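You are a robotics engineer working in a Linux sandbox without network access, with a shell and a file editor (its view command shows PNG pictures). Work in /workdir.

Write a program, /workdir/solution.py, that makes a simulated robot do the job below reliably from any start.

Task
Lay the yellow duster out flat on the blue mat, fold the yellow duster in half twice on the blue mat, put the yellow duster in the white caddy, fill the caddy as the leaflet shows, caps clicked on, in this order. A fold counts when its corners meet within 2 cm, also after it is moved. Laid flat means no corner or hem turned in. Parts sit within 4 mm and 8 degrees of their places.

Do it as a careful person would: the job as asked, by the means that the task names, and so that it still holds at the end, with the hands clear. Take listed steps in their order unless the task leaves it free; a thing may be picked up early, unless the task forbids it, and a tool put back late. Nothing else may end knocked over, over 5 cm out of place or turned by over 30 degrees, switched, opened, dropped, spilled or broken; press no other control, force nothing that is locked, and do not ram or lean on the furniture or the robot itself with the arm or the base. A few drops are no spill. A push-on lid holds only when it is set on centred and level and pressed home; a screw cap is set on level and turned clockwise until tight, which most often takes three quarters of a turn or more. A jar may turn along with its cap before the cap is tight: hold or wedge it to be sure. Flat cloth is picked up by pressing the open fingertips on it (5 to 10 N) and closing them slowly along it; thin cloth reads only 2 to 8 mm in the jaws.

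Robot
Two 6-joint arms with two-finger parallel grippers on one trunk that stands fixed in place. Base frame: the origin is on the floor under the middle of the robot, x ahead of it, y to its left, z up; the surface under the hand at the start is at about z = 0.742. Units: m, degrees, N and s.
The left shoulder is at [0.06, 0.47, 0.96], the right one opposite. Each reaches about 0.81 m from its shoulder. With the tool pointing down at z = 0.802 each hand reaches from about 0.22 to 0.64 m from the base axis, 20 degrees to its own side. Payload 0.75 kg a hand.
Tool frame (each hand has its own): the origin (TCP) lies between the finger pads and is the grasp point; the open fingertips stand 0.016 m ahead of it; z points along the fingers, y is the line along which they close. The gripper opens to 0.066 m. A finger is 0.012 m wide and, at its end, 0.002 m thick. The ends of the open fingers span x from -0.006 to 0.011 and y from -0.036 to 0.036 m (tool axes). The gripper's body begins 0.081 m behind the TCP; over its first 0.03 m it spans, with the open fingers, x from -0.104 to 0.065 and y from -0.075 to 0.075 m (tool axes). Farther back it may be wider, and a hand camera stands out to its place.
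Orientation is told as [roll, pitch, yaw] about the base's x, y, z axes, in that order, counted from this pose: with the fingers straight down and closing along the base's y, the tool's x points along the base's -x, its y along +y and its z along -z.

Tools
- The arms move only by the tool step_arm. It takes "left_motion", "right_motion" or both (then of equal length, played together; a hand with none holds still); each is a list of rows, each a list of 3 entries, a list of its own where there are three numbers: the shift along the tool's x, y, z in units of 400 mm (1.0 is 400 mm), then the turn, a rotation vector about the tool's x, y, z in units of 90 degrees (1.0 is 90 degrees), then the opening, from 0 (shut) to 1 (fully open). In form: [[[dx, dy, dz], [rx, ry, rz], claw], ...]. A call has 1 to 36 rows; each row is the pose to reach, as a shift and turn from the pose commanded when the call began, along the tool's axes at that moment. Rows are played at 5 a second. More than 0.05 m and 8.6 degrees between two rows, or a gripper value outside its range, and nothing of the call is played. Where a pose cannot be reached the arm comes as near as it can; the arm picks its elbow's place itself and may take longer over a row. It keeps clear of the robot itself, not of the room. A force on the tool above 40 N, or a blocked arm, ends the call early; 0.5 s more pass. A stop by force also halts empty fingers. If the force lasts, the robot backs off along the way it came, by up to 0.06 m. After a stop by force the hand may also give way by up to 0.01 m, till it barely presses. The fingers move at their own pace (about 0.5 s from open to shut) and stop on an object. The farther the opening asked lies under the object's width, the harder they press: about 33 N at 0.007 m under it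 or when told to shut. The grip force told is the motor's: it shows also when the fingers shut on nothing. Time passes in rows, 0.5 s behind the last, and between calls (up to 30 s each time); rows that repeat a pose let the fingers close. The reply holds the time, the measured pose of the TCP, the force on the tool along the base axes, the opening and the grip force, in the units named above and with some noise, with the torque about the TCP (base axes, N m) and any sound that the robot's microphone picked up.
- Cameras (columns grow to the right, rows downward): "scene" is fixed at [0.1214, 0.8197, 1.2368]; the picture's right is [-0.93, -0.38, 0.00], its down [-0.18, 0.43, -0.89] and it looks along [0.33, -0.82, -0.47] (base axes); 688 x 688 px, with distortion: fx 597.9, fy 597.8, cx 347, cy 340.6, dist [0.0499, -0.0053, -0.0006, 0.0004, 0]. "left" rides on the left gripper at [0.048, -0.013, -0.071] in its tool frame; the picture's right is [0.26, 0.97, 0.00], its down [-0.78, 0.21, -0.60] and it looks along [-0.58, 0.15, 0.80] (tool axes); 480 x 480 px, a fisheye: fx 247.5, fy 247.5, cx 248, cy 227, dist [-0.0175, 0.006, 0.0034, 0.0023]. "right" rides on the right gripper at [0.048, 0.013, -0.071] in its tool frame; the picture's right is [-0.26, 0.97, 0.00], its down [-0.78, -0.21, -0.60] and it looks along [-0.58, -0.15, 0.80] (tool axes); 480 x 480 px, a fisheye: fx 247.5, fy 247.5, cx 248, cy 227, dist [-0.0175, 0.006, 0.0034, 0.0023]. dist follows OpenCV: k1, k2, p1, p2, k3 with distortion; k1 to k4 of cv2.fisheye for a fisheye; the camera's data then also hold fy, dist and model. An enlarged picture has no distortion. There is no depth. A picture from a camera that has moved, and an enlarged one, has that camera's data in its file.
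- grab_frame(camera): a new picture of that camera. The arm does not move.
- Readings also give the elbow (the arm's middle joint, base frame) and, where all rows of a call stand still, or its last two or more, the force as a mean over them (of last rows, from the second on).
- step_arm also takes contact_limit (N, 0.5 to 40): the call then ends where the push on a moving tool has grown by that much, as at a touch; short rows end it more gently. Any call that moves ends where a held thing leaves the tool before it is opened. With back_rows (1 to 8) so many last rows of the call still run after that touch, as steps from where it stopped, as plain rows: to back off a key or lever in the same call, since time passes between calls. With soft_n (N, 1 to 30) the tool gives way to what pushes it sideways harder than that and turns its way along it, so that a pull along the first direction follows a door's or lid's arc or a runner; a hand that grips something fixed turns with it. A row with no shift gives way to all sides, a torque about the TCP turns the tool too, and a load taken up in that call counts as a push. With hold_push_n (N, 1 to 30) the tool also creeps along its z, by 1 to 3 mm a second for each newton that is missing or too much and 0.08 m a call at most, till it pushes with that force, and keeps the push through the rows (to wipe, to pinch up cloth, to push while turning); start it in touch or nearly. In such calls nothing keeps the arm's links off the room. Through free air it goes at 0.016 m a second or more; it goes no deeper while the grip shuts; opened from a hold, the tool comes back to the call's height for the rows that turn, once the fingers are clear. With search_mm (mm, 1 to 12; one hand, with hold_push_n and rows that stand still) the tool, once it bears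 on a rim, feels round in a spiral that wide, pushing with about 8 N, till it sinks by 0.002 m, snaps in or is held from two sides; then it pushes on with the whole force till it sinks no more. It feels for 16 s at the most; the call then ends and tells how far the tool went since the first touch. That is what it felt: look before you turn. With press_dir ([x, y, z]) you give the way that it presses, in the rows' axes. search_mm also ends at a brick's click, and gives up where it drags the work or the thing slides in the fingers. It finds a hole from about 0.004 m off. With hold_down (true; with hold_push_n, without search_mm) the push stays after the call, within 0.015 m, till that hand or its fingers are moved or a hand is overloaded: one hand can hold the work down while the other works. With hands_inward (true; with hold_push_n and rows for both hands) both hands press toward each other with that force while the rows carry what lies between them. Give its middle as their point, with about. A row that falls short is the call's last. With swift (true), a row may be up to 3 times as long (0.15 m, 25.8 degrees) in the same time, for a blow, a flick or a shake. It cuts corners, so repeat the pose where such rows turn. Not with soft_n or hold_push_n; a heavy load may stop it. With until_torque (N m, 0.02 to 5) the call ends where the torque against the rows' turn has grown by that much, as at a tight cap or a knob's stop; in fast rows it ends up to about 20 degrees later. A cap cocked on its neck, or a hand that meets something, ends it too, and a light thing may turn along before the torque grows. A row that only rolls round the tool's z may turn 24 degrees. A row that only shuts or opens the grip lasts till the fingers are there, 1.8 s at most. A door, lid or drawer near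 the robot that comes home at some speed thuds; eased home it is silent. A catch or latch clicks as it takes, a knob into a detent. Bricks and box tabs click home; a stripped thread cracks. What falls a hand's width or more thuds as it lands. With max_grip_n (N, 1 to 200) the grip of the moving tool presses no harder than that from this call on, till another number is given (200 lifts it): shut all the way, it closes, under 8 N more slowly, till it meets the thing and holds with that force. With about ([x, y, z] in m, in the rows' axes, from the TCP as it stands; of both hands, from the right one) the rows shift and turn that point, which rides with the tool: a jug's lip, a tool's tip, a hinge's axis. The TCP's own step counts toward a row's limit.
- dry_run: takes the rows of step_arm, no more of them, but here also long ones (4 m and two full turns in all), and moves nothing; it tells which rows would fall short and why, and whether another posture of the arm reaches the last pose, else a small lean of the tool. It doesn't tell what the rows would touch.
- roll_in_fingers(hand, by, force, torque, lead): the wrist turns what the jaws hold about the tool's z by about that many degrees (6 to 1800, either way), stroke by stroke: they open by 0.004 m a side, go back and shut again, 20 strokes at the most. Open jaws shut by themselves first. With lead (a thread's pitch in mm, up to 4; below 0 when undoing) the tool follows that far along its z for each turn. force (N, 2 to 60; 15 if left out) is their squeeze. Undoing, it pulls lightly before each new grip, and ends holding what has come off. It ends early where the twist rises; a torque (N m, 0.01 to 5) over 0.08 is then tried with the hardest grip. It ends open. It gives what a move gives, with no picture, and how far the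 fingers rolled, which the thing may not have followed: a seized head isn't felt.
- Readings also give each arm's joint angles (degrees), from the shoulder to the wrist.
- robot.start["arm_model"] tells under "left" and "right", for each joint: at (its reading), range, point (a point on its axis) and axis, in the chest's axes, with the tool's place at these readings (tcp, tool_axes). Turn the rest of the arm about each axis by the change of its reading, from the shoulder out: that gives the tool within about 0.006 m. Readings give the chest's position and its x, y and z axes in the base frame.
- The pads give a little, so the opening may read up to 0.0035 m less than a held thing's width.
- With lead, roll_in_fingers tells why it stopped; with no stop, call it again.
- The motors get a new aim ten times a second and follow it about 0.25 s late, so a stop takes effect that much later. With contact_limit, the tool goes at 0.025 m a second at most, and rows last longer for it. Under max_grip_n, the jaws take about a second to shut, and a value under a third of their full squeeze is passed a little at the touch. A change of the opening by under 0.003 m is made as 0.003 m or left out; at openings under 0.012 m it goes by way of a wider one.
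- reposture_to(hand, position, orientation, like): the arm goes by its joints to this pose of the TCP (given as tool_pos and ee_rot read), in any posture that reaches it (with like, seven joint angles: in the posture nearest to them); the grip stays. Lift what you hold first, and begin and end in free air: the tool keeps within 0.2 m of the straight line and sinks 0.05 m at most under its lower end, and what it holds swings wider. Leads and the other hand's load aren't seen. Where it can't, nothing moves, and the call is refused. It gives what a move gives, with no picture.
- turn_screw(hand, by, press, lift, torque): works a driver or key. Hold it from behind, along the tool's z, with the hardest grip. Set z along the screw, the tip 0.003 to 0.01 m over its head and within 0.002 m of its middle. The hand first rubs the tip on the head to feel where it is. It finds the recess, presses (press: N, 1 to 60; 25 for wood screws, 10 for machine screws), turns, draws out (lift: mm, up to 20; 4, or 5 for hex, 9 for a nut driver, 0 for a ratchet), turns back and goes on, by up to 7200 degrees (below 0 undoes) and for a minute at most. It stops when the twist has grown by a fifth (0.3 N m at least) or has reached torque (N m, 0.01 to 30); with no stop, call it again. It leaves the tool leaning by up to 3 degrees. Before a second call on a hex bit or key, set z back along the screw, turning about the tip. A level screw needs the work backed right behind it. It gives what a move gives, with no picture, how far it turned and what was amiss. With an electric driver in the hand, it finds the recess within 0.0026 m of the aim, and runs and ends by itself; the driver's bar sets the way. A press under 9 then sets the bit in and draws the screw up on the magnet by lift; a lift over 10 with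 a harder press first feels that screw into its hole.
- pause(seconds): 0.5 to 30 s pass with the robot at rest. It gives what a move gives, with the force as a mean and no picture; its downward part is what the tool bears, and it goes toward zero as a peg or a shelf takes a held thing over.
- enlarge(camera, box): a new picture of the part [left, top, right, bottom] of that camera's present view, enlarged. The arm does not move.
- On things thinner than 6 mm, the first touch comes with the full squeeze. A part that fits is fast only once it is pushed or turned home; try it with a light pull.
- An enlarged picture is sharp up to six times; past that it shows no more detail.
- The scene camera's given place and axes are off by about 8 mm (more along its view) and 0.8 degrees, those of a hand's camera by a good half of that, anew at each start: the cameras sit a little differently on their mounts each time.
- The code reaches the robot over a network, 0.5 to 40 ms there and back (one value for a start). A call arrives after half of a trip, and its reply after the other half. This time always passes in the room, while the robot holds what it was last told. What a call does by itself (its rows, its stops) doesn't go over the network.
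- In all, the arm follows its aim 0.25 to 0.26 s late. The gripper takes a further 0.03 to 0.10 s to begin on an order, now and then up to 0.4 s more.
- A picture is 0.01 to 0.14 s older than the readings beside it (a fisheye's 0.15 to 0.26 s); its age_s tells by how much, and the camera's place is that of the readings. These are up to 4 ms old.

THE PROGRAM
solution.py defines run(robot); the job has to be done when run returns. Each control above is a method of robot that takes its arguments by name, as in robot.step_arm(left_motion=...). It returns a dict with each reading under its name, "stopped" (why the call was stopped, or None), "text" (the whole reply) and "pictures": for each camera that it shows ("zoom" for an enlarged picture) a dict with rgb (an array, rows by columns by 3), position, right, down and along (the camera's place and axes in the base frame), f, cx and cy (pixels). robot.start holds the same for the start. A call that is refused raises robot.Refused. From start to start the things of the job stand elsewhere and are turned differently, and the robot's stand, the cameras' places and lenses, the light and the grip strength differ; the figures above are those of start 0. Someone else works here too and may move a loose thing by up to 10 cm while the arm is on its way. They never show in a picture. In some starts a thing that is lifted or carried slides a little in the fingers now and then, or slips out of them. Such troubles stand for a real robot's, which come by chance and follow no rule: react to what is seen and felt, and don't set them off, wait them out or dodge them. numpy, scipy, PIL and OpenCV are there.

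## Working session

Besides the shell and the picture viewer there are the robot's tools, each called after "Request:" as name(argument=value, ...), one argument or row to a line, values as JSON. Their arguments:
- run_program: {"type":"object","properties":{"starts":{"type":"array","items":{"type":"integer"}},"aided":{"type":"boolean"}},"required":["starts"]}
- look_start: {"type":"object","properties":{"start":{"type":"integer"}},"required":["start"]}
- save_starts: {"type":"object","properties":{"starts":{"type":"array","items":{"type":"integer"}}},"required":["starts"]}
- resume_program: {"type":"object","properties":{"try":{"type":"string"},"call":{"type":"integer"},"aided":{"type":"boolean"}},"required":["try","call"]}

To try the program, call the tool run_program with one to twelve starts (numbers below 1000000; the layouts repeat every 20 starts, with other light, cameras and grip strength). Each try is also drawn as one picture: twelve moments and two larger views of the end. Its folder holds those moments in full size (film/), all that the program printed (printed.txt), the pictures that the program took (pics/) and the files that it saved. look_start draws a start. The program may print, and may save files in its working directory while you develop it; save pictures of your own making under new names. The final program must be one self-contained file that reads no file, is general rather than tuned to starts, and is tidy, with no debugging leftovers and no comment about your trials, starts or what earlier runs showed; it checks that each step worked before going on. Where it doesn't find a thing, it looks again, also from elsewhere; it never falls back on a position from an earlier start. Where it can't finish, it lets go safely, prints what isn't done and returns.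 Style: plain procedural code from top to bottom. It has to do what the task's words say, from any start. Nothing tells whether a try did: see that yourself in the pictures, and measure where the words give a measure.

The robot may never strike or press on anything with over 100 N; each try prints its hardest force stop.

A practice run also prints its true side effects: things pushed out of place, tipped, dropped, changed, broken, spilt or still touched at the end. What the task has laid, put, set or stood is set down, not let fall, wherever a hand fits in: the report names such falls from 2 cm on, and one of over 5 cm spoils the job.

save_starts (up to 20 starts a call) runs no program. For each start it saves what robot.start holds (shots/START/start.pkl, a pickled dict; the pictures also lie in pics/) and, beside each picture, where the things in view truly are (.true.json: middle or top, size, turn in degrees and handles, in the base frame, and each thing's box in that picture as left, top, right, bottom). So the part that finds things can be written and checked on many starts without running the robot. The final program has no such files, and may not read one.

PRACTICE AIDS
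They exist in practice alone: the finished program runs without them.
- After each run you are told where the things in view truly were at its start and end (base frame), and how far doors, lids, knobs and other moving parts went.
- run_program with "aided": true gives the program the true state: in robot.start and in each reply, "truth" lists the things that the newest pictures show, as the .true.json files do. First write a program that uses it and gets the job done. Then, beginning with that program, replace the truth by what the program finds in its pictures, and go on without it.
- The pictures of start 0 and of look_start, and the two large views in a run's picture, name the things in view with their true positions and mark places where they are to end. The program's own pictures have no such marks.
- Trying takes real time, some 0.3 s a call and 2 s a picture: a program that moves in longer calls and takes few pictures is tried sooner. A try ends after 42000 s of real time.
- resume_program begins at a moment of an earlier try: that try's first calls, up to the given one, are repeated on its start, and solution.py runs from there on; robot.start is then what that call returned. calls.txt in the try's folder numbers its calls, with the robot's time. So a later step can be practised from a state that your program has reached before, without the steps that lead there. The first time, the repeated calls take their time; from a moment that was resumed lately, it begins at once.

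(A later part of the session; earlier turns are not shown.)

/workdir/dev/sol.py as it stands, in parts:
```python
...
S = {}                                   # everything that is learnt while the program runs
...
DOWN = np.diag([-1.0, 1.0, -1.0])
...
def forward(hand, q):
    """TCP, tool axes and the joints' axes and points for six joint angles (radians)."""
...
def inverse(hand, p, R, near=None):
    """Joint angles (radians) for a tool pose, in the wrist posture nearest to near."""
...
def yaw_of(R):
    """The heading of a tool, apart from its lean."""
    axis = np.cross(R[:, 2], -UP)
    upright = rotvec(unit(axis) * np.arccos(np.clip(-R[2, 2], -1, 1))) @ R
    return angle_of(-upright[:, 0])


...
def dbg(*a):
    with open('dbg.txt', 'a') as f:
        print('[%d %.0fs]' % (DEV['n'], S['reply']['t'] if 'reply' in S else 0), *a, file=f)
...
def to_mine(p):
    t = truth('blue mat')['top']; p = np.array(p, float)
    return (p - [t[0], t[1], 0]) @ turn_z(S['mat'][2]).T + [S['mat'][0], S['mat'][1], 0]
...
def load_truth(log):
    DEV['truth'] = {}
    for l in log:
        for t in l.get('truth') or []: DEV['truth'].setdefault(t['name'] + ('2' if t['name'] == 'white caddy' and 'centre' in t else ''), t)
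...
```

```bash
cd /workdir && cat src/j_fold.py
```

```text
# ---------------------------------------------------------------- folding the duster and putting it away

MARGIN = 0.008                           # how far the lower hem is laid bare for the second fold
SWEEP = 0.02                             # how far from its edge the folded duster is pinned to be taken up
LAYING = ((0.06, 1.04), (0.36, 0.82), (0.6, 0.5), (0.82, 0.24), (1, 0))      # share of the way, and of the hanging length that is still aloft


def tipped(R, toward, by):
    """Tool axes swung so that the fingers point more toward a direction of the plan."""
    return rotvec(np.radians(by) * np.cross(at_height(toward, 0), UP)) @ R


def pointing(hand, xy, height, R, toward, wish):
    """A pose with the shut fingertips at xy, swung toward a direction as nearly by the wished angle, and sideways as little, as reach and room allow."""
    room, side = obstacles(), direction(angle_of(toward) + 90)
    swings = [(by, aside) for by in np.arange(-50, 51, 2.5) for aside in np.arange(-40, 41, 2.5)]
    for by, aside in sorted(swings, key=lambda swing: (swing[0] - wish) ** 2 + 2 * swing[1] ** 2):
        goal = tips_at(xy, MAT_Z + height, tipped(tipped(R, side, aside), toward, by), 0.0)
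        if reachable(hand, *goal[:2], 0.004):
            body = fine_balls(*goal[:2], 0.012)
            if gap(body, room) > 0.005 and (body[:, 2] - body[:, 3])[body[:, 3] > 0].min() > MAT_Z + 0.004:
                return goal
    dbg('unreached', hand, np.round(xy, 3), height)  #DBG
    return holding(hand, xy, height, yaw_of(R))


def far_hand():
    """The hand that takes the far side of the strip for the second fold."""
    return "right" if S["mat"][1] < 0.035 else "left"


def fold_over(start, end, heading, slack, length):
    """Lift the held line, so that the cloth falls in half, and lay it down along a way: gently at first, lest a hem turn under."""
    (left, _), (right, _) = grip_of("left"), grip_of("right")
    middle, back, half = (left + right) / 2, unit(start - end), (norm(left - right) - slack) / 2 * direction(heading)
    axes = {h: turn_z(wrap(heading - angle_of(left - right))) @ S["aim"][h][1] for h in HANDS}
    marks = [(middle, 0.1)] + [(xy, length + 0.022) for xy in (middle, (middle + start) / 2, start)]
    marks += [(start + t * (end - start), max(0.02, share * length)) for t, share in LAYING]
    inner = min(HANDS, key=lambda h: SIDE[h] * half[0])
    for _ in range(4):
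        ways = {h: [pointing(h, xy + SIDE[h] * half, height, axes[h], back, 5) for xy, height in marks] for h in HANDS}
        if way_gap(ways) > 0.032:
            break
        axes[inner] = tipped(axes[inner], -SIDE[inner] * half, 4)
    move({h: way[:4] for h, way in ways.items()}, step=0.03, hold=2)
    peek('left', 'hang', 0.14)  #DBG
    if not still_held():
        return False
    move({h: way[4:] for h, way in ways.items()}, step=0.025, hold=1)
    peek('left', 'down', 0.14)  #DBG
    let_go(HANDS)
    return True


def first_fold(cloth):
    """Lift the duster by the middles of its sides and lay it down away from the robot, the lower half a little longer."""
    near, far = by_nearness(cloth["corners"])
    middles = {h: far[h] + (near[h] - far[h]) * 9 / 16 for h in HANDS}
    across = unit(middles["left"] - middles["right"])
    middles = {h: edge_at(cloth, middles[h], -SIDE[h] * across) for h in HANDS}
    found = pair_poses({h: pinch_options(h, middles[h] - SIDE[h] * 0.013 * across, angle_of(across), 0.044, 20, -SIDE[h] * 90) for h in HANDS})
    snap(cloth, found and found[1], 'flat')  #DBG
    if not found or not pinch(found[1]):
        return False
    end = np.array([max(S["mat"][0] - MAT_HALF[0] + 0.025, 0.305) + 0.155, S["mat"][1] + np.clip(SIDE[far_hand()] * 0.06 - S["mat"][1], -0.03, 0.04)])
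    return fold_over(end - [0.22, 0], end, 90, -0.002, 0.157)


def loose_corner(cloth, side):
    """The near corner, on a side, of the rectangle round the folded duster, and the two outward directions there."""
    near, far = by_nearness(cloth["box"])
    return near[side], np.array([unit(near[side] - far[side]), unit(near[side] - near[OTHER[side]])])


def extent(cloth, within=1.0):
    """The duster's depth and width, so far from its left and near sides."""
    corner, sides = loose_corner(cloth, "left")
    inside = (corner - cloth["outline"]) @ sides.T
    return np.ptp(inside[inside[:, 1] < within, 0]), np.ptp(inside[inside[:, 0] < within, 1])


def read_corner(hand, corner, sides, layers):
    """Look at the loose corners from close by.

    Returns that of the uppermost layer or None, the corner of the angle that holds them all, and those that stand out under it."""
    for near in (corner, corner - 0.025 * sides[0]):
        view = look(hand, box_round(near - 0.016 * sides.sum(0), 0.055))
        at = at_height(near, ground_at(near - 0.03 * sides.sum(0)) + layers * LAYER + 0.002)
        top = top_corner(view, at, sides)
        DEV['log'][-1]['view'].update(tag='ply%d' % layers, at=at, sides=sides, top=top, lower=[])  #DBG
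        if top is not None:
            outer, rim = outer_corners(view, at - layers * LAYER / 2 * UP, sides)
            lower = [point for point in outer if norm(point - top) > 0.007]
            DEV['log'][-1]['view'].update(lower=lower + [rim])  #DBG
            dbg('read', hand[0], (top * 1000).round().tolist(), 'rim', ((rim - top) * 1000).round().tolist(), [((p - top) * 1000).round().tolist() for p in lower])  #DBG
            return top, rim, sorted(lower, key=lambda point: -point @ sides[0])
    return None, None, []


def go_over_corners(corners):
    """Take hands over loose corners, from where they see them and can stroke them. Returns their poses, or None."""
    inward = {hand: -unit(sides.sum(0)) for hand, (_, sides) in corners.items()}
    found = pair_poses({h: corner_options(h, corners[h][0], inward[h], 0.026, STROKING, 3, angle_of(inward[h]), [0.03 * inward[h]]) for h in corners})
    hovers = found and {hand: raised((*goal[:2], JAW), 0.06) for hand, goal in found[1].items()}
    if hovers:
        travel({hand: hovers.get(hand, rest_pose(hand)) for hand in HANDS}, hold=1)
    return hovers


def stroke_from(hovers, spots, slides, layers):
    """Go down from where the hands hover, stroke the duster from spots on by so much, and go back."""
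    goals = {}
    for hand, spot in spots.items():
        p, R, _ = hovers[hand]
        goals[hand] = tips_at(spot, (p + R @ TIP)[2] - 0.06 + layers * LAYER, R, STROKING)
    move({hand: [raised(goal, 0.04), raised(goal, 0.012)] for hand, goal in goals.items()}, step=0.025)
    stroke(goals, slides)
    move({hand: [goal, hovers[hand]] for hand, goal in lifted_off(goals, 0.03).items()}, step=0.025, hold=1)


def even_out(cloth):
    """Stroke the corners of the strip's upper layer onto those of the lower one. Returns the middle between them, or None."""
    corners, short = {hand: loose_corner(cloth, hand) for hand in HANDS}, max(0.0, 2 * (extent(cloth)[0] - 0.18))
    hovers = go_over_corners({hand: (corner - short * sides[0], sides) for hand, (corner, sides) in corners.items()})
    below, open_hands = {}, list(HANDS)
    for attempt in range(6 if hovers else 0):
        spots, slides = {}, {}
        for hand in list(open_hands):
            corner, sides = corners[hand]
            top, _, lower = read_corner(hand, corner - (attempt == 0) * short * sides[0], sides, 2)
            if attempt == 0 and lower:
                below[hand] = lower[0]
            if top is not None and hand in below:
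                slide = below[hand] + [-0.001 + 0.001 * SIDE[hand], -0.0065 + 0.0015 * SIDE[hand]] - top
                if norm(slide) < 0.0045 + 0.0007 * attempt:
                    open_hands.remove(hand)
                else:
                    spots[hand], slides[hand] = top - (0.016, 0.016, 0.026)[attempt % 3] * sides.sum(0), at_most(slide, 0.04)
        tcloth('even%d' % attempt)  #DBG
        if not open_hands:
            return (below["left"] + below["right"]) / 2
        if len(below) < 2 or attempt == 5:
            break
        if spots:
            stroke_from(hovers, spots, slides, 2)
    return None


def hem_at(view, near, inward, z):
    """Where the duster begins, at a height, on the line through a point. Seen at a flat angle it looks pale."""
    line, (h, s, _) = near + np.arange(-0.02, 0.02, 0.00025)[:, None] * inward, hsv(view)
    seen = sample(((h > 25) & (h < 90) & (s > 0.2)).astype(np.float32), project(view, np.c_[line, np.full(len(line), z)])[None])[0]
    return line[np.cumsum(0.4 - seen).argmax()]


def margin_at(hand, near, inward):
    """Look at the hem about a point. Returns where the duster begins, and how far its lower layer lies bare there."""
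    view = look(hand, box_round(near + 0.01 * inward, 0.045))
    hem = hem_at(view, near, inward, MAT_Z + 0.001)
    edges = edges_at(view, at_height(hem + 0.005 * inward, MAT_Z + 0.004), -inward)
    DEV['log'][-1]['view'].update(tag='hem', at=at_height(hem, MAT_Z), sides=np.array([-inward, direction(angle_of(inward) + 90)]), top=edges[0][0] if edges else None, lower=[hem])  #DBG
    return hem, max(0.0, (edges[0][0] - hem) @ inward) if edges else 0.0


def press_on_margin(hand, goal, inward):
    """Bring the heels of the leaning fingertips to bear on the bare margin, by sight. Returns the pose that did it."""
    for attempt in range(4):
        press_down({hand: goal}, 7)
        p, R = pose(hand)
        heels = [p + R @ [HEEL, side * (goal[2] / 2 - 0.004), TIP[2]] for side in (-1, 1)]
        view = look(hand, box_round(heels[0] / 2 + heels[1] / 2, 0.035))
        lack = MARGIN - np.mean([(heel[:2] - hem_at(view, heel[:2], inward, heel[2])) @ inward for heel in heels])
        DEV['log'][-1]['view'].update(tag='heel', heels=heels, hems=[hem_at(view, heel[:2], inward, heel[2]) for heel in heels])  #DBG
        dbg('heel', round((MARGIN - lack) * 1000, 1), 'z', round((heels[0][2] - MAT_Z) * 1000, 1))  #DBG
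        if -0.002 < lack < 0.0018 or attempt == 3:
            break
        goal = slid(goal, at_most(0.6 * lack * inward, 0.005))
        move({hand: [lifted_off({hand: goal}, 0.012)[hand], raised(goal, 0.025), raised(goal, 0.011)]}, step=0.015)
    move(shifted([hand], {hand: 0.005 * inward}))
    return goal


def press_anew(hand, goal, force):
    """Lift the fingertips off, and bring them to bear at a pose close by."""
    move({hand: [(pose(hand)[0] - 0.016 * goal[1][:, 2],), raised(goal, 0.025), raised(goal, 0.011)]}, step=0.015)
    press_down({hand: goal}, force)


def nip_hems(hand, goal, inward):
    """Pinch the margin; where the pads miss the upper hem, leave the ridge standing and pinch it farther in. Returns the last pose."""
    nip({hand: goal})
    for _ in range(2):
        if width(hand) > 0.0027:
            break
        dbg('REBITE'); peek(hand, 'single', 0.035)  #DBG
        farther, opening, force = (0.008, 0.018, 4.5) if has_cloth(hand) else (0.003, goal[2], 7)
        off = (pose(hand)[0] - goal[0])[:2]
        goal = slid((*goal[:2], opening), off + (farther - off @ inward) * inward)
        move(lifted_off({hand: (*goal[:2], 0.0)}, 0.006), step=0.01)
        set_jaws({hand: 0.014})
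        press_anew(hand, goal, force)
        nip({hand: goal})
    return goal


def nip_crease(hand, goal, inward):
    """Pinch the crease; where that takes one layer alone, or none, press it flat and set out for a pinch a little farther out, or in."""
    nip({hand: goal})
    if width(hand) > 0.004:
        return goal
    goal = slid(goal, (0.004 if has_cloth(hand) else -0.004) * inward)
    dbg('REGRIP')  #DBG
    set_jaws({hand: goal[2]}, rows=3)
    press_anew(hand, goal, 7)
    return goal


def second_fold(cloth, hem):
    """Lift the strip by its middle and lay it down toward the caddy.

    At the open side a margin of the lower hem is laid bare: the fingertips pinch that, and the pads take the upper hem with it."""
    far, outer, inner = by_nearness(cloth["corners"])[1], far_hand(), OTHER[far_hand()]
    inward = -loose_corner(cloth, "left")[1][0]
    hem, crease = edge_at(cloth, hem, inward), edge_at(cloth, (far["left"] + far["right"]) / 2 + [0, S["crease aside"]], -inward)

    def poses():
        ridge = angle_of(inward)
        found = pair_poses({inner: pinch_options(inner, hem + 0.0108 * inward, ridge, 0.044, 20, ridge, tilts=(42, 45)),
                            outer: pinch_options(outer, crease - 0.004 * inward, ridge, 0.044, 20, ridge, tilts=[12])}, 0.04)
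        return found and found[1]

    goals = poses()
    snap(cloth, goals, 'strip')  #DBG
    if not goals:
        return False
    travel({inner: raised(goals[inner], 0.05), outer: raised(slid(goals[outer], [0.01, SIDE[outer] * 0.17]), 0.13)}, hold=1)
    for attempt in range(4):
        hem, bare = margin_at(inner, hem, inward)
        dbg('hem', hem.round(4), crease.round(4), 'bare', round(bare * 1000))  #DBG
        if bare > 0.022:
            return False
        goals, lack = poses() or goals, MARGIN - bare
        if abs(lack) < 0.0021 or attempt == 3:
            break
        pushing = {inner: raised(slid(goals[inner], (bare + 0.0062) * inward), 2 * LAYER)}
        approach(pushing)
        stroke(pushing, {inner: (lack + 0.0025 * np.sign(lack)) * inward})
        move({inner: [lifted_off(pushing, 0.02)[inner], raised(goals[inner], 0.05)]}, step=0.025, hold=1)
    move({outer: [raised(slid(goals[outer], [0.01, SIDE[outer] * 0.06]), 0.06), raised(goals[outer], 0.05)]})
    approach(goals)
    press_down({outer: goals[outer]}, 7)
    goals[inner] = nip_hems(inner, press_on_margin(inner, goals[inner], inward), inward)
    peek(inner, 'nipped', 0.035)  #DBG
    if width(inner) > 0.0027:
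        goals[outer] = nip_crease(outer, goals[outer], inward)
    if width(inner) <= 0.0027 or not take_up(goals) or not 0.0026 < width(inner) < 0.008:     # it does not hold both hems
        let_go(HANDS)
        return False
    peek(inner, 'lifted', 0.059)  #DBG
    x = (grip_of("left")[0] + grip_of("right")[0])[0] / 2
    end = np.array([x, max(S["mat"][1] - MAT_HALF[1] + 0.035, -0.1) if outer == "right" else 0.0])
    reach = np.sqrt(0.72 ** 2 - (grip_of("right")[0][0] - S["shoulder"]["right"][0]) ** 2) + S["shoulder"]["right"][1]
    return fold_over(np.array([x, min(end[1] + 0.23, reach)]), end, 90 + SIDE[inner] * 90, -0.003, 0.137)


def learn_skew(cloth):
    """A second fold that runs askew deepens the loose end. See which half stands out there, and shift the next pinch against it."""
    excess, (near, far) = extent(cloth, 0.06)[0] - 0.161, by_nearness(cloth["box"])
    sides = np.array([unit(far["left"] - near["left"]), unit(far["left"] - far["right"])])
    if 0.005 < excess < 0.035 and go_over_corners({"left": (far["left"], sides)}):
        view = look("left", box_round(far["left"] - 0.016 * sides.sum(0), 0.055))
        edges = edges_at(view, at_height(far["left"] - 0.036 * sides[1], MAT_Z + 4 * LAYER + 0.002), sides[0])
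        inner = [(edges[-1][0] - point) @ sides[0] for point, _ in edges[:-1]]
        way = any(0.004 < depth < 0.021 for depth in inner) - (len(edges) == 1)
        S["crease aside"] = np.clip(S["crease aside"] + 0.27 * way * min(excess, 0.02), -0.007, 0.012)
        dbg('SKEW', round(excess * 1000), np.round(np.multiply(inner, 1000)), round(S["crease aside"] * 1000, 1))  #DBG


def pat_down(hover, tip, outward):
    """Come down aslant on the uppermost corner's tip, so that it lies flat if it stood up, and go back."""
    goal = tips_at(tip - 0.005 * outward, ground_at(tip) + 4 * LAYER + 0.001, hover[1], STROKING)
    move({"left": [raised(slid(goal, -back * outward), height) for back, height in ((0.024, 0.04), (0.02, 0.018), (0.002, 0.005))]}, step=0.02)
    move({"left": pressed("left", goal, 4)}, step=0.008, hold=1)
    move({"left": [lifted_off({"left": goal}, 0.03)["left"], hover]}, step=0.025, hold=1)


def square_up(cloth):
    """Pat the four loose corners down. Tells whether they meet."""
    corner, sides = loose_corner(cloth, "left")
    hovers = go_over_corners({"left": (corner, sides)})
    top, rim, _ = read_corner("left", corner, sides, 4) if hovers else (None, None, [])
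    if top is None or norm(rim - top) > 0.025:
        return False
    pat_down(hovers["left"], top, unit(sides.sum(0)))
    top, rim, _ = read_corner("left", corner, sides, 4)
    return top is not None and np.all(sides @ (rim - top) < [0.0135, 0.012])


def sweep_axes(hand, points, inward):
    """The most upright tool axes, closing along inward, that reach all the points; or None."""
    for skew in (0, 7.5, 15, 22.5):
        heading = bearing(hand, points[0]) + wrap(angle_of(inward) + 90 - bearing(hand, points[0]), 180)
        heading += skew * np.sign(wrap(bearing(hand, points[0]) - heading))
        tilt = least_tilt(hand, points, heading, 45, 0.006, 7.5) or least_tilt(hand, points, heading, 45, 0.006)
        if tilt is not None:
            return facing(heading, tilt)
    return None


def sweep_up(hand, edge, inward, R, thick):
    """Pin all four layers with one fingertip, and with the other sweep their edge up against it. Tells whether cloth is held."""
    pin = edge + SWEEP * inward
    along = R[:2, 1] * np.sign(R[:2, 1] @ inward)

    def bearing_pose(opening):
        roll = np.degrees(np.arcsin(thick / max(opening, 3.5 * thick)))
        height = ground_at(edge) + 0.0055 * np.sqrt(1 - R[2, 2] ** 2) - 0.001 + min(thick, opening / 3.5) / 2
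        return tips_at(pin - along * max(opening, 0.006) / 2, height, tipped(R, along, roll), opening)

    first = bearing_pose(SWEEP + 0.008)
    approach({hand: first})
    if not press_down({hand: first}, 8):
        return False
    rows = [slid(bearing_pose(opening), 0.004 * min(1, (k + 1) / 3) * inward) for k, opening in enumerate(np.linspace(first[2], 0.006, 7)[1:])]
    follow({hand: [pressed(hand, row, 8) for row in rows]}, max_grip_n=CLOTH_GRIP)
    set_jaws({hand: 0.0}, hold=1, max_grip_n=CLOTH_GRIP)
    move({hand: tips_at(pin + 0.004 * inward, MAT_Z + 0.03, R, 0.0)}, step=0.015, hold=1)
    peek(hand, 'swept')  #DBG
    return has_cloth(hand)


def put_away(cloth, aside, thick):
    """Take the folded duster up by its right side, so far from the middle of that, and draw it over the caddy's wall into the tray."""
    near, far = by_nearness(cloth["box"])
    centre, inward = cloth["box"].mean(0) + aside * unit(far["right"] - near["right"]), unit(near["left"] - near["right"])
    edge = edge_at(cloth, centre, inward)
    pin, R = edge + SWEEP * inward, sweep_axes("right", [at_height(edge + 0.01 * inward, MAT_Z + z) for z in (0.01, 0.05)], inward)
    snap(cloth, [edge], 'packet')  #DBG
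    if R is None or not sweep_up("right", edge, inward, R, thick):
        let_go(["right"])
        return False
    back = direction(S["caddy"][2] + 90)
    R, last = turn_z(wrap(angle_of(back) - angle_of(inward))) @ R, S["caddy"][:2] + ((pin - centre) @ inward - 0.004) * back + aside * direction(S["caddy"][2])
    marks = [(pin - 0.04 * inward, 0.05), (last + 0.17 * back, 0.07), (last + 0.07 * back, 0.07), (last + 0.012 * back, 0.045), (last, 0.02)]
    way = [pointing("right", xy, height, R, back, 0) for xy, height in marks if (pin - xy) @ back > 0.03]
    move({"right": way}, step=0.02)
    peek('right', 'in', 0.14)  #DBG
    held = has_cloth("right")
    let_go(["right"], 0.03)
    return held


def packet_meets(cloth):
    """Look at the loose corners in the tray from outside them. Tells whether they still meet."""
    corner, sides = loose_corner(cloth, "left")
    for heading in (-45, -30, -15, 0):
        goal = tips_at(corner - 0.012 * sides.sum(0), FLOOR_Z + 0.085, facing(heading), JAW)
        if reachable("right", *goal[:2]):
            break
    travel({"right": goal, "left": rest_pose("left")}, hold=1)
    top, rim, _ = read_corner("right", corner, sides, 4)
    return top is not None and norm(rim - top) < 0.014


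def measures(cloth, least, most, within=1.0):
    """Tells whether the duster's depth and width lie between two pairs of values. A layer that is off, seen or not, changes them."""
    dbg('SIZE', [round(x * 1000) for x in extent(cloth, within)], round(cloth['share'], 3))  #DBG
    return np.all(np.less(least, extent(cloth, within)) & np.less(extent(cloth, within), most))


def is_packet(cloth, deepest=0.175):
    return cloth["share"] < 0.3 and measures(cloth, (0.154, 0.154), (deepest, 0.172), 0.06)


def fold_twice(cloth):
    """Fold the flat duster in half, and in half again. Returns what is then seen of it, and what is wrong with it or None."""
    mark('FLAT', cloth)  #DBG
    folded, cloth = first_fold(cloth), find_cloth(work_centre())
    mark('FOLD1', cloth)  #DBG
    if not folded or not measures(cloth, (0.169, 0.3), (0.205, 0.34)):
        return cloth, "the first fold is off the middle" if folded else "the first fold was not made"
    hem, cloth = even_out(cloth), find_cloth(work_centre())
    mark('ALIGNED', cloth)  #DBG
    if hem is None or not measures(cloth, (0.156, 0.3), (0.169, 0.335)):
        return cloth, "the corners of the first fold do not meet"
    folded, cloth = second_fold(cloth, hem), find_cloth(work_centre())
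    mark('FOLD2', cloth)  #DBG
    if folded and cloth["share"] < 0.31:
        learn_skew(cloth)
    if not folded or not is_packet(cloth, 0.178):
        return cloth, "the second fold is uneven (%d by %d mm)" % tuple(np.multiply(extent(cloth, 0.06), 1000)) if folded else "the second fold was not made"
    square, cloth = square_up(cloth), find_cloth(cloth["centre"])
    mark('EVEN2', cloth)  #DBG
    return cloth, None if square and is_packet(cloth) else "the four corners do not meet"


def into_tray(cloth):
    """Put the folded duster in the caddy. Returns what is then seen of it, and what is wrong with it or None."""
    find_caddy()
    for aside, layers in ((0.005, 4), (0.012, 2), (-0.004, 2)):
        carried = put_away(cloth, aside, layers * LAYER)
        cloth = find_cloth(S["caddy"][:2] if carried else cloth["centre"], 0.2)
        mark('TRAY' if carried else 'NOPUT', cloth)  #DBG
        if not is_packet(cloth):
            return cloth, "the folds shifted as the duster was taken up"
        reach = np.abs((cloth["outline"] - S["caddy"][:2]) @ turn_z(S["caddy"][2])[:2, :2]).max()
        dbg('reach', round(reach * 1000))  #DBG
        if reach < TRAY_HALF + 0.004:
            return cloth, None if packet_meets(cloth) else "the corners have parted in the tray"
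        if not on_mat(cloth["corners"]):
            break
    return cloth, "the duster did not get into the tray"


def stow_duster(cloth):
    """Lay the duster out, fold it and put it in the caddy. Where a check fails, open it out again and begin anew."""
    toward = unit([1, -0.35])
    while True:
        cloth, flaw = fold_twice(lay_flat(cloth, toward))
        if flaw is None:
            cloth, flaw = into_tray(cloth)
        dbg('VERDICT', flaw is None)  #DBG
        if flaw is None:
            return
        print("Beginning anew after %d s: %s." % (S["reply"]["t"], flaw))
        toward = direction(135 if cloth["share"] < 0.4 else 180)
```

```bash
cd /workdir && for d in runs/065_*; do echo == $d; grep -E "pushed|shoved|capped|AGAIN|SOUND|STOP|plan right tube cap" $d/dbg.txt | awk '/plan right tube cap/{f=1} f' | cut -c1-170 | head -14; done | head -190
```

```text
== runs/065_start5641
[251 346s] plan right tube cap None
[265 366s] plan right tube cap (np.float64(1.19), array([51.175, 40.   ,  0.009]), array([54.604, 40.   ,  0.009]))
[289 400s] pushed 10 [-0.4 -0.9  0.8] [-2.5, -1.7, 12.7] 0
[290 401s] pushed 18 [ 1.3 -0.4  1.7] [-3.2, -2.1, 16.5] 0
[291 401s] SOUND heard snap
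[291 402s] pushed 26 [1.7 0.4 2.5] [2.3, 0.5, 20.4] 1
[293 406s] capped 1 ([0.0, 0.0, 0.4], 0) ([1.0, 0.0, 0.0], 0)
== runs/065_start5662
[216 292s] plan right tube cap None
[229 309s] plan right tube cap (np.float64(0.84), array([57.745, 25.   ,  0.009]), array([58.057, 25.   ,  0.009]))
[254 343s] pushed 10 [1.2 0.7 3.9] [0.0, -0.1, 10.4] 0
[255 344s] pushed 18 [2.5 1.  4.4] [0.0, -0.1, 14.6] 0
[256 344s] SOUND heard snap
[256 346s] pushed 26 [2.8 0.9 5.6] [1.9, 0.8, 20.0] 1
[258 349s] capped 1 ([0.0, 0.0, 0.4], 0) ([0.0, 1.0, 0.0], 0)
[258 349s] AGAIN
[261 353s] pushed 10 [1.9 0.1 4.8] [3.4, 2.2, 10.3] 0
[262 355s] pushed 18 [3.3 0.2 5.1] [0.0, 1.1, 14.3] 0
[263 356s] pushed 26 [3.8 0.8 5.4] [-3.0, -1.6, 19.4] 0
[264 357s] pushed 33 [3.8 0.7 5.6] [0.6, 0.3, 23.4] 0
[265 359s] pushed 40 [4.7 1.4 5.7] [-3.0, -2.1, 28.7] 0
[266 360s] pushed 46 [4.3 0.9 6. ] [2.1, 0.5, 32.9] 0
== runs/065_start5663
[268 350s] plan right tube cap None
[287 372s] plan right tube cap (np.float64(1.02), array([59.85 , 25.   ,  0.009]), array([56.598, 25.   ,  0.009]))
[312 408s] pushed 10 [0.8 0.4 2.3] [2.8, -0.5, 13.0] 0
[313 409s] pushed 18 [2.5 0.3 3. ] [-1.0, -0.8, 16.5] 0
[314 410s] pushed 26 [2.5 0.8 3.3] [5.0, 0.3, 22.6] 0
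[315 412s] pushed 33 [2.7 0.7 3.4] [-5.0, -1.2, 26.3] 0
[316 413s] pushed 40 [4.  1.  4.4] [-11.1, -2.9, 27.2] 0
[317 414s] pushed 46 [3.5 1.3 4.8] [-6.2, -2.2, 34.4] 0
[318 414s] STOP stopped in row 2 (right hand): the force on the tool passed its limit at 45 N (the readings are from after the stop); the commanded pose is now the measur
[318 415s] shoved 68 [3.6 2.  2.1] [-4.6, -0.6, 2.2] 0 t: 415.4
[320 418s] capped 0 ([0.0, 0.0, 1.4], 0) ([1.0, -1.0, 0.0], 0)
[324 421s] STOP stopped in row 6 (right hand): the held thing left the tool; the commanded pose is now the measured one
[324 423s] pushed 10 [ 3.5 -0.9  7.7] [-5.0, -0.9, -0.4] 0
[326 425s] capped 0 ([132.0, 211.0, -71.6], 90) ([0.0, -1.0, 0.0], 0)
== runs/065_start5666
[243 323s] plan right tube cap None
[257 342s] plan right tube cap (np.float64(0.95), array([59.294, 20.   ,  0.009]), array([42.56 , 20.   ,  0.009]))
[285 380s] pushed 10 [2.9 1.3 2.9] [-1.1, -0.9, 15.4] 0
[286 381s] pushed 18 [3.8 1.4 3.2] [-5.7, -2.2, 18.7] 0
[287 381s] SOUND heard snap
[287 383s] pushed 26 [4.3 1.6 3.5] [-6.7, -1.8, 23.6] 1
[289 386s] capped 1 ([0.0, 0.0, 0.4], 0) ([1.0, -4.0, 0.0], 0)
[289 386s] AGAIN
[292 390s] pushed 10 [ 1.4 -0.3  3.2] [-2.0, -0.2, 10.1] 0
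[293 392s] pushed 18 [ 2.1 -0.1  3.2] [1.3, 1.2, 16.5] 0
[294 393s] pushed 26 [3.  0.4 3.4] [-2.6, -1.9, 21.2] 0
[295 394s] pushed 33 [3.5 0.5 3.5] [-7.9, -1.4, 24.4] 0
[296 396s] pushed 40 [2.7 0.6 3.4] [2.1, 0.8, 30.5] 0
[297 397s] pushed 46 [3.3 0.4 3.6] [-1.9, -0.5, 33.1] 0
== runs/065_start5668
[213 297s] plan right tube cap None
[227 314s] plan right tube cap (np.float64(1.02), array([50.619, 25.   ,  0.009]), array([53.422, 25.   ,  0.009]))
[251 350s] pushed 10 [1.  1.1 2.9] [2.3, -0.2, 10.9] 0
[252 351s] pushed 18 [1.6 1.2 3.4] [3.1, -0.1, 14.8] 0
[253 351s] SOUND heard snap
[253 353s] pushed 26 [2.5 1.2 4.3] [1.1, -0.6, 19.8] 1
[255 356s] capped 1 ([0.0, 0.0, 0.4], 0) ([1.0, -4.0, 0.0], 0)
[255 356s] AGAIN
[259 361s] pushed 10 [2.5 0.4 3.2] [-2.4, 0.3, 9.6] 0
[260 362s] pushed 18 [2.9 0.8 3.5] [-0.5, -0.1, 16.4] 0
[261 364s] pushed 26 [3.1 1.  3.9] [-0.1, -0.2, 20.4] 0
[262 365s] pushed 33 [3.8 1.6 4.2] [1.9, 0.1, 26.5] 0
[263 366s] pushed 40 [5.3 1.5 4.4] [-2.3, -0.4, 30.3] 0
[264 367s] pushed 46 [4.4 1.7 4.7] [0.5, 0.9, 31.2] 0
== runs/065_start5669
[267 337s] plan right tube cap None
[285 358s] plan right tube cap (np.float64(0.86), array([52.406, 25.   ,  0.009]), array([46.726, 25.   ,  0.009]))
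[313 394s] pushed 10 [0.9 0.5 4. ] [1.4, -0.9, 10.4] 0
[314 395s] pushed 18 [1.9 0.9 4.7] [-0.2, -0.9, 14.0] 0
[315 395s] SOUND heard snap
[315 396s] pushed 26 [3.  1.3 5.5] [-1.1, -0.6, 18.9] 1
[317 399s] capped 1 ([0.0, 0.0, 0.4], 0) ([1.0, -1.0, 0.0], 0)
[317 399s] AGAIN
[321 405s] pushed 10 [1.2 0.4 4.9] [5.5, 1.2, 11.7] 0
[322 406s] pushed 18 [1.9 0.7 5.3] [-3.4, -1.3, 14.8] 0
[323 408s] pushed 26 [3.1 1.2 5.6] [-0.7, -0.6, 19.8] 0
[324 409s] pushed 33 [3.3 1.2 5.8] [-0.5, 0.4, 24.0] 0
[325 410s] pushed 40 [4.6 1.8 5.9] [-7.3, -1.4, 26.5] 0
[326 411s] pushed 46 [4.7 1.8 6.1] [-8.8, -1.8, 31.1] 0
== runs/065_start5671
[251 341s] plan right tube cap None
[269 364s] plan right tube cap (np.float64(0.87), array([59.203, 25.   ,  0.009]), array([48.571, 25.   ,  0.009]))
[294 399s] pushed 10 [ 1.  -0.2  2.7] [1.6, 0.1, 10.9] 0
[295 400s] pushed 18 [2.7 0.1 3.9] [-5.3, -2.2, 15.6] 0
[296 402s] pushed 26 [2.9 0.1 4. ] [-1.9, -1.0, 20.1] 0
[297 403s] pushed 33 [ 3.  -0.2  4.2] [6.2, 1.1, 25.6] 0
[298 404s] pushed 40 [3.2 0.2 3.9] [2.5, 1.4, 29.4] 0
[299 404s] SOUND heard snap
[299 405s] pushed 46 [3.6 0.2 5.1] [3.3, 1.0, 33.0] 1
[301 408s] capped 1 ([0.0, 0.0, 0.4], 0) ([1.0, -2.0, 0.0], 0)
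[301 408s] AGAIN
[305 413s] pushed 10 [1.1 1.6 3.6] [4.1, 1.6, 12.5] 0
[306 415s] pushed 18 [1.9 2.  4.1] [-0.4, 0.4, 13.7] 0
[307 416s] pushed 26 [2.8 2.2 4.3] [-4.5, -1.8, 20.4] 0
== runs/065_start5672
[233 297s] plan right tube cap None
[247 314s] plan right tube cap (np.float64(0.82), array([58.67 , 25.   ,  0.009]), array([43.588, 25.   ,  0.009]))
[272 349s] pushed 10 [0.9 1.1 2.2] [1.9, 0.5, 13.6] 0
[273 349s] SOUND heard snap
[273 350s] pushed 18 [1.7 1.6 3. ] [3.5, 1.3, 19.8] 1
[275 353s] capped 1 ([0.0, 0.0, 0.4], 0) ([1.0, -3.0, 0.0], 0)
[275 353s] AGAIN
[278 358s] pushed 10 [ 1.  -0.1  2.5] [-1.5, -1.8, 9.6] 0
[279 359s] pushed 18 [1.4 0.2 2.7] [1.5, 1.2, 16.9] 0
[280 360s] pushed 26 [1.4 0.2 2.9] [4.2, 2.1, 21.5] 0
[281 362s] pushed 33 [2.2 0.5 3. ] [-0.4, -0.5, 24.9] 0
[282 363s] pushed 40 [3.2 0.8 3. ] [-2.4, -2.2, 30.1] 0
[283 364s] pushed 46 [2.1 0.8 3. ] [2.1, 1.7, 33.9] 0
[284 364s] STOP stopped in row 2 (right hand): the force on the tool passed its limit at 44 N (the readings are from after the stop); the commanded pose is now the measur
== runs/065_start5674
== runs/065_start5675
[271 356s] plan right tube cap None
[290 379s] plan right tube cap (np.float64(0.84), array([59.522, 25.   ,  0.009]), array([49.008, 25.   ,  0.009]))
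[297 392s] plan right tube cap (np.float64(0.84), array([56.645, 25.   ,  0.009]), array([49.008, 25.   ,  0.009]))
[321 426s] pushed 10 [1.7 0.9 4.3] [3.7, 1.8, 13.2] 0
[322 427s] pushed 18 [2.6 1.4 5.3] [1.2, 1.2, 14.7] 0
[323 428s] pushed 26 [4.1 1.6 5.9] [0.5, 0.9, 19.3] 0
[324 428s] SOUND heard snap
[324 429s] pushed 33 [5.3 2.2 6.5] [-6.1, -1.0, 22.9] 1
[326 432s] capped 1 ([0.0, 0.0, 0.4], 0) ([1.0, 1.0, 0.0], 0)
[326 432s] AGAIN
[331 438s] pushed 10 [2.4 2.2 5.2] [-1.1, -0.4, 9.0] 0
[332 440s] pushed 18 [3.3 3.1 5.7] [-5.0, -0.7, 14.1] 0
[333 441s] pushed 26 [3.1 3.2 5.9] [-3.1, 0.2, 20.2] 0
[334 442s] pushed 33 [3.2 2.9 6.2] [-2.1, -0.1, 22.7] 0
== runs/065_start5677
[263 348s] plan right tube cap None
[281 370s] plan right tube cap (np.float64(0.93), array([55.221, 20.   ,  0.009]), array([42.692, 20.   ,  0.009]))
[304 403s] pushed 10 [ 1.8 -0.5  3.4] [0.8, -0.3, 10.8] 0
[305 405s] pushed 18 [ 3.2 -0.2  4.8] [1.2, 0.0, 16.0] 0
[306 405s] SOUND heard snap
[306 406s] pushed 26 [4.4 0.3 5.7] [-1.8, -0.9, 21.1] 1
[308 409s] capped 1 ([0.0, 0.0, 0.4], 0) ([1.0, -2.0, 0.0], 0)
[308 409s] AGAIN
[313 415s] pushed 10 [1.3 1.1 4.5] [-3.8, 0.1, 8.7] 0
[314 416s] pushed 18 [1.6 1.8 4.8] [4.8, 2.1, 15.6] 0
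[315 417s] pushed 26 [3.1 2.7 5.2] [1.9, 0.3, 21.3] 0
[316 419s] pushed 33 [2.8 2.9 5.4] [-1.5, -0.5, 24.6] 0
[317 420s] pushed 40 [3.2 2.7 5.6] [-0.6, -0.3, 29.9] 0
[318 421s] pushed 46 [3.2 3.  5.5] [1.0, -0.7, 32.0] 0
== runs/065_start5679
[258 340s] plan right tube cap None
[276 361s] plan right tube cap (np.float64(0.88), array([52.834, 25.   ,  0.009]), array([47.456, 25.   ,  0.009]))
[301 394s] SOUND heard snap
[301 396s] pushed 10 [0.5 1.2 1.6] [4.6, 1.6, 12.9] 1
[303 398s] capped 1 ([0.0, 0.0, 0.4], 0) ([2.0, -1.0, 0.0], 0)
[303 398s] AGAIN
[305 402s] pushed 10 [ 2.1 -5.2  1.3] [-1.3, 0.0, 10.3] 0
[306 403s] pushed 18 [ 3.3 -5.1  1.9] [-5.4, -0.9, 16.2] 0
[307 404s] pushed 26 [ 3.3 -5.2  2.1] [0.8, 0.5, 21.5] 0
[308 406s] pushed 33 [ 3.3 -5.4  2.3] [3.8, 1.8, 26.9] 0
[309 407s] pushed 40 [ 4.2 -4.9  2.5] [-3.2, 0.3, 30.6] 0
[310 408s] pushed 46 [ 4.1 -5.4  2.8] [2.7, 2.0, 34.5] 0
[311 408s] STOP stopped in row 2 (right hand): the force on the tool passed its limit at 45 N (the readings are from after the stop); the commanded pose is now the measur
[311 409s] shoved 68 [ 4.2 -6.6  1.2] [-0.3, 0.9, 1.9] 0 t: 409.1
```

```bash
cd /workdir && ls runs/065_start5663 | head -30; sed -n 300,322p runs/065_start5663/calls.txt | cut -c1-150; grep -n "" runs/065_start5663/dbg.txt | sed -n '/plan right tube cap (/,$p' | cut -c1-200 | head -30; cat dev/e20.py | head -30
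```

```text
calls.txt
ck_blower.pkl
ck_bottle.pkl
ck_bottlecap.pkl
ck_brush.pkl
ck_found.pkl
ck_tube.pkl
dbg.txt
film
film.png
log.pkl
pics
printed.txt
solution.py
300 394.4 s step_arm
301 395.1 s step_arm
302 395.9 s step_arm
303 395.9 s enlarge
304 395.9 s enlarge
305 398.2 s step_arm
306 400.3 s step_arm
307 401.6 s step_arm
308 403.1 s step_arm
309 403.1 s enlarge
310 403.2 s enlarge
311 406.0 s step_arm
312 407.7 s step_arm
313 409.0 s step_arm
314 410.3 s step_arm
315 411.8 s step_arm
316 413.1 s step_arm
317 414.4 s step_arm
318 415.4 s step_arm
319 416.1 s step_arm
320 417.6 s step_arm
321 419.7 s step_arm
322 420.4 s step_arm
228:[287 372s] plan right tube cap (np.float64(1.02), array([59.85 , 25.   ,  0.009]), array([56.598, 25.   ,  0.009]))
229:[289 376s] refit tube cap 1 0.99 err [2.0, 2.2, 1.2] tilt 0.0/0
230:[294 382s] gripped tube cap [59.85  25.     0.009] 0.0263 12.6 [ 7.  -3.1  1.6]
231:[294 382s] way in 18 -1
232:[294 382s] carry [[0.392, 0.105, 0.07], [0.601, -0.301, 0.07], [0.601, -0.301, 0.107], [0.651, -0.35, 0.107]]
233:[298 392s] refit tube 1 0.99 err [-1.6, 0.4, 1.9] tilt 0.1/0
234:[298 392s] refit tube 1 0.99 err [-2.2, 0.0, 1.8] tilt 0.1/0
235:[298 392s] refit tube cap 2 0.99 err [-1.7, -0.4, 1.1] tilt 17.0/18
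236:[298 392s] held tube cap 0 [-0.8, 0.6, -3.2] [-0.4, -0.5, 0.2] 0.0263
237:[298 392s] way in 18 -1
238:[298 392s] line [-0.5, -0.6, 11.5] truly ([-4.0, -4.0, 31.4], 18)
239:[304 396s] refit tube 1 0.99 err [-3.1, -0.4, 0.9] tilt 0.1/0
240:[304 396s] refit tube 1 0.99 err [-2.8, 1.7, 1.0] tilt 0.1/0
241:[304 396s] refit tube cap 2 0.99 err [-2.3, -0.9, 1.5] tilt 18.0/19
242:[304 396s] held tube cap 0 [0.5, 0.4, -0.2] [0.1, 0.1, -0.1] 0.0263
243:[304 396s] way in 18 -1
244:[304 396s] line [0.5, -0.2, -0.0] truly ([-4.0, -4.0, 18.4], 19)
245:[305 398s] entered [-0.1  0.9  0.7] [-7.7, -0.8, 1.8] ([-2.0, -3.0, 6.4], 19)
246:[306 400s] entered [-2.2 -0.9 -3.7] [-6.2, -0.7, 3.5] ([-1.0, -1.0, 1.4], 1)
247:[310 403s] refit tube cap 2 0.99 err [-2.9, 0.2, 1.0] tilt 0.3/0
248:[312 408s] pushed 10 [0.8 0.4 2.3] [2.8, -0.5, 13.0] 0
249:[313 409s] pushed 18 [2.5 0.3 3. ] [-1.0, -0.8, 16.5] 0
250:[314 410s] pushed 26 [2.5 0.8 3.3] [5.0, 0.3, 22.6] 0
251:[315 412s] pushed 33 [2.7 0.7 3.4] [-5.0, -1.2, 26.3] 0
252:[316 413s] pushed 40 [4.  1.  4.4] [-11.1, -2.9, 27.2] 0
253:[317 414s] pushed 46 [3.5 1.3 4.8] [-6.2, -2.2, 34.4] 0
254:[318 414s] STOP stopped in row 2 (right hand): the force on the tool passed its limit at 45 N (the readings are from after the stop); the commanded pose is now the measured one
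255:[318 415s] shoved 68 [3.6 2.  2.1] [-4.6, -0.6, 2.2] 0 t: 415.4
256:left_tool_pos: [0.4703, -0.1053, 0.9615]
257:left_ee_rot: [4.6, -46.2, -59.3]
job = run
def round_variant(r): return dict(peek=1)
_stow_duster = stow_duster
_lay_flat = lay_flat
def lay_flat(cloth, toward):
    if S["reply"]["t"] > 620: raise GiveUp("time")
    return _lay_flat(cloth, toward)
def stow_duster(cloth):
    try: _stow_duster(cloth)
    except GiveUp as e: dbg('GAVEUP', e)
def body(robot):
    global PATIENCE
    PATIENCE = 720
    job(robot)
```

```bash
cd /workdir && PYTHONPATH=dev python3 - <<'E'
from sol import *
import glob
for d in sorted(glob.glob('runs/065_*'))+sorted(glob.glob('runs/064_start5641')):
    log,st=pickle.load(open(d+'/log.pkl','rb')); S.clear(); S.update(st)
    txt=open(d+'/dbg.txt').read().split('\n')
    i=[k for k,l in enumerate(txt) if 'plan right tube cap (' in l]
    if not i: continue
    ns=[]
    for l in txt[i[0]:]:
        if 'capped' in l: break
        if 'pushed' in l: ns.append(int(l[1:].split()[0]))
    print(d, 'mat',S['mat'].round(3))
    load_truth(log)
    for n in [ns[0]-1]+ns:
        e=log[n-1]
        T={t['name']:t for t in e.get('truth') or []}
        q=inverse('right',np.array(e['right_tool_pos']),Rotation.from_euler('xyz',e['right_ee_rot'],degrees=True).as_matrix()@DOWN)
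        p,R=forward('right',q+S['offset']['right'])[:2]
        heel=p+R@[0.0075,0,0.016]
        c=T.get('tube cap'); b=T.get('swab tube')
        print('  ',n,e['right_force'],'tilt',round(np.degrees(np.arccos(-R[2,2])),1),'head',round(yaw_of(R)), c and ((heel-to_mine(c['centre']))*1000).round(1), c and c['centre'],c and c.get('tilt'), b and b['centre'], b and b.get('tilt'),e.get('heard'))
E
```

```text
Traceback (most recent call last):
  File "<stdin>", line 1, in <module>
  File "/workdir/dev/sol.py", line 6, in <module>
    import cv2
ModuleNotFoundError: No module named 'cv2'
```

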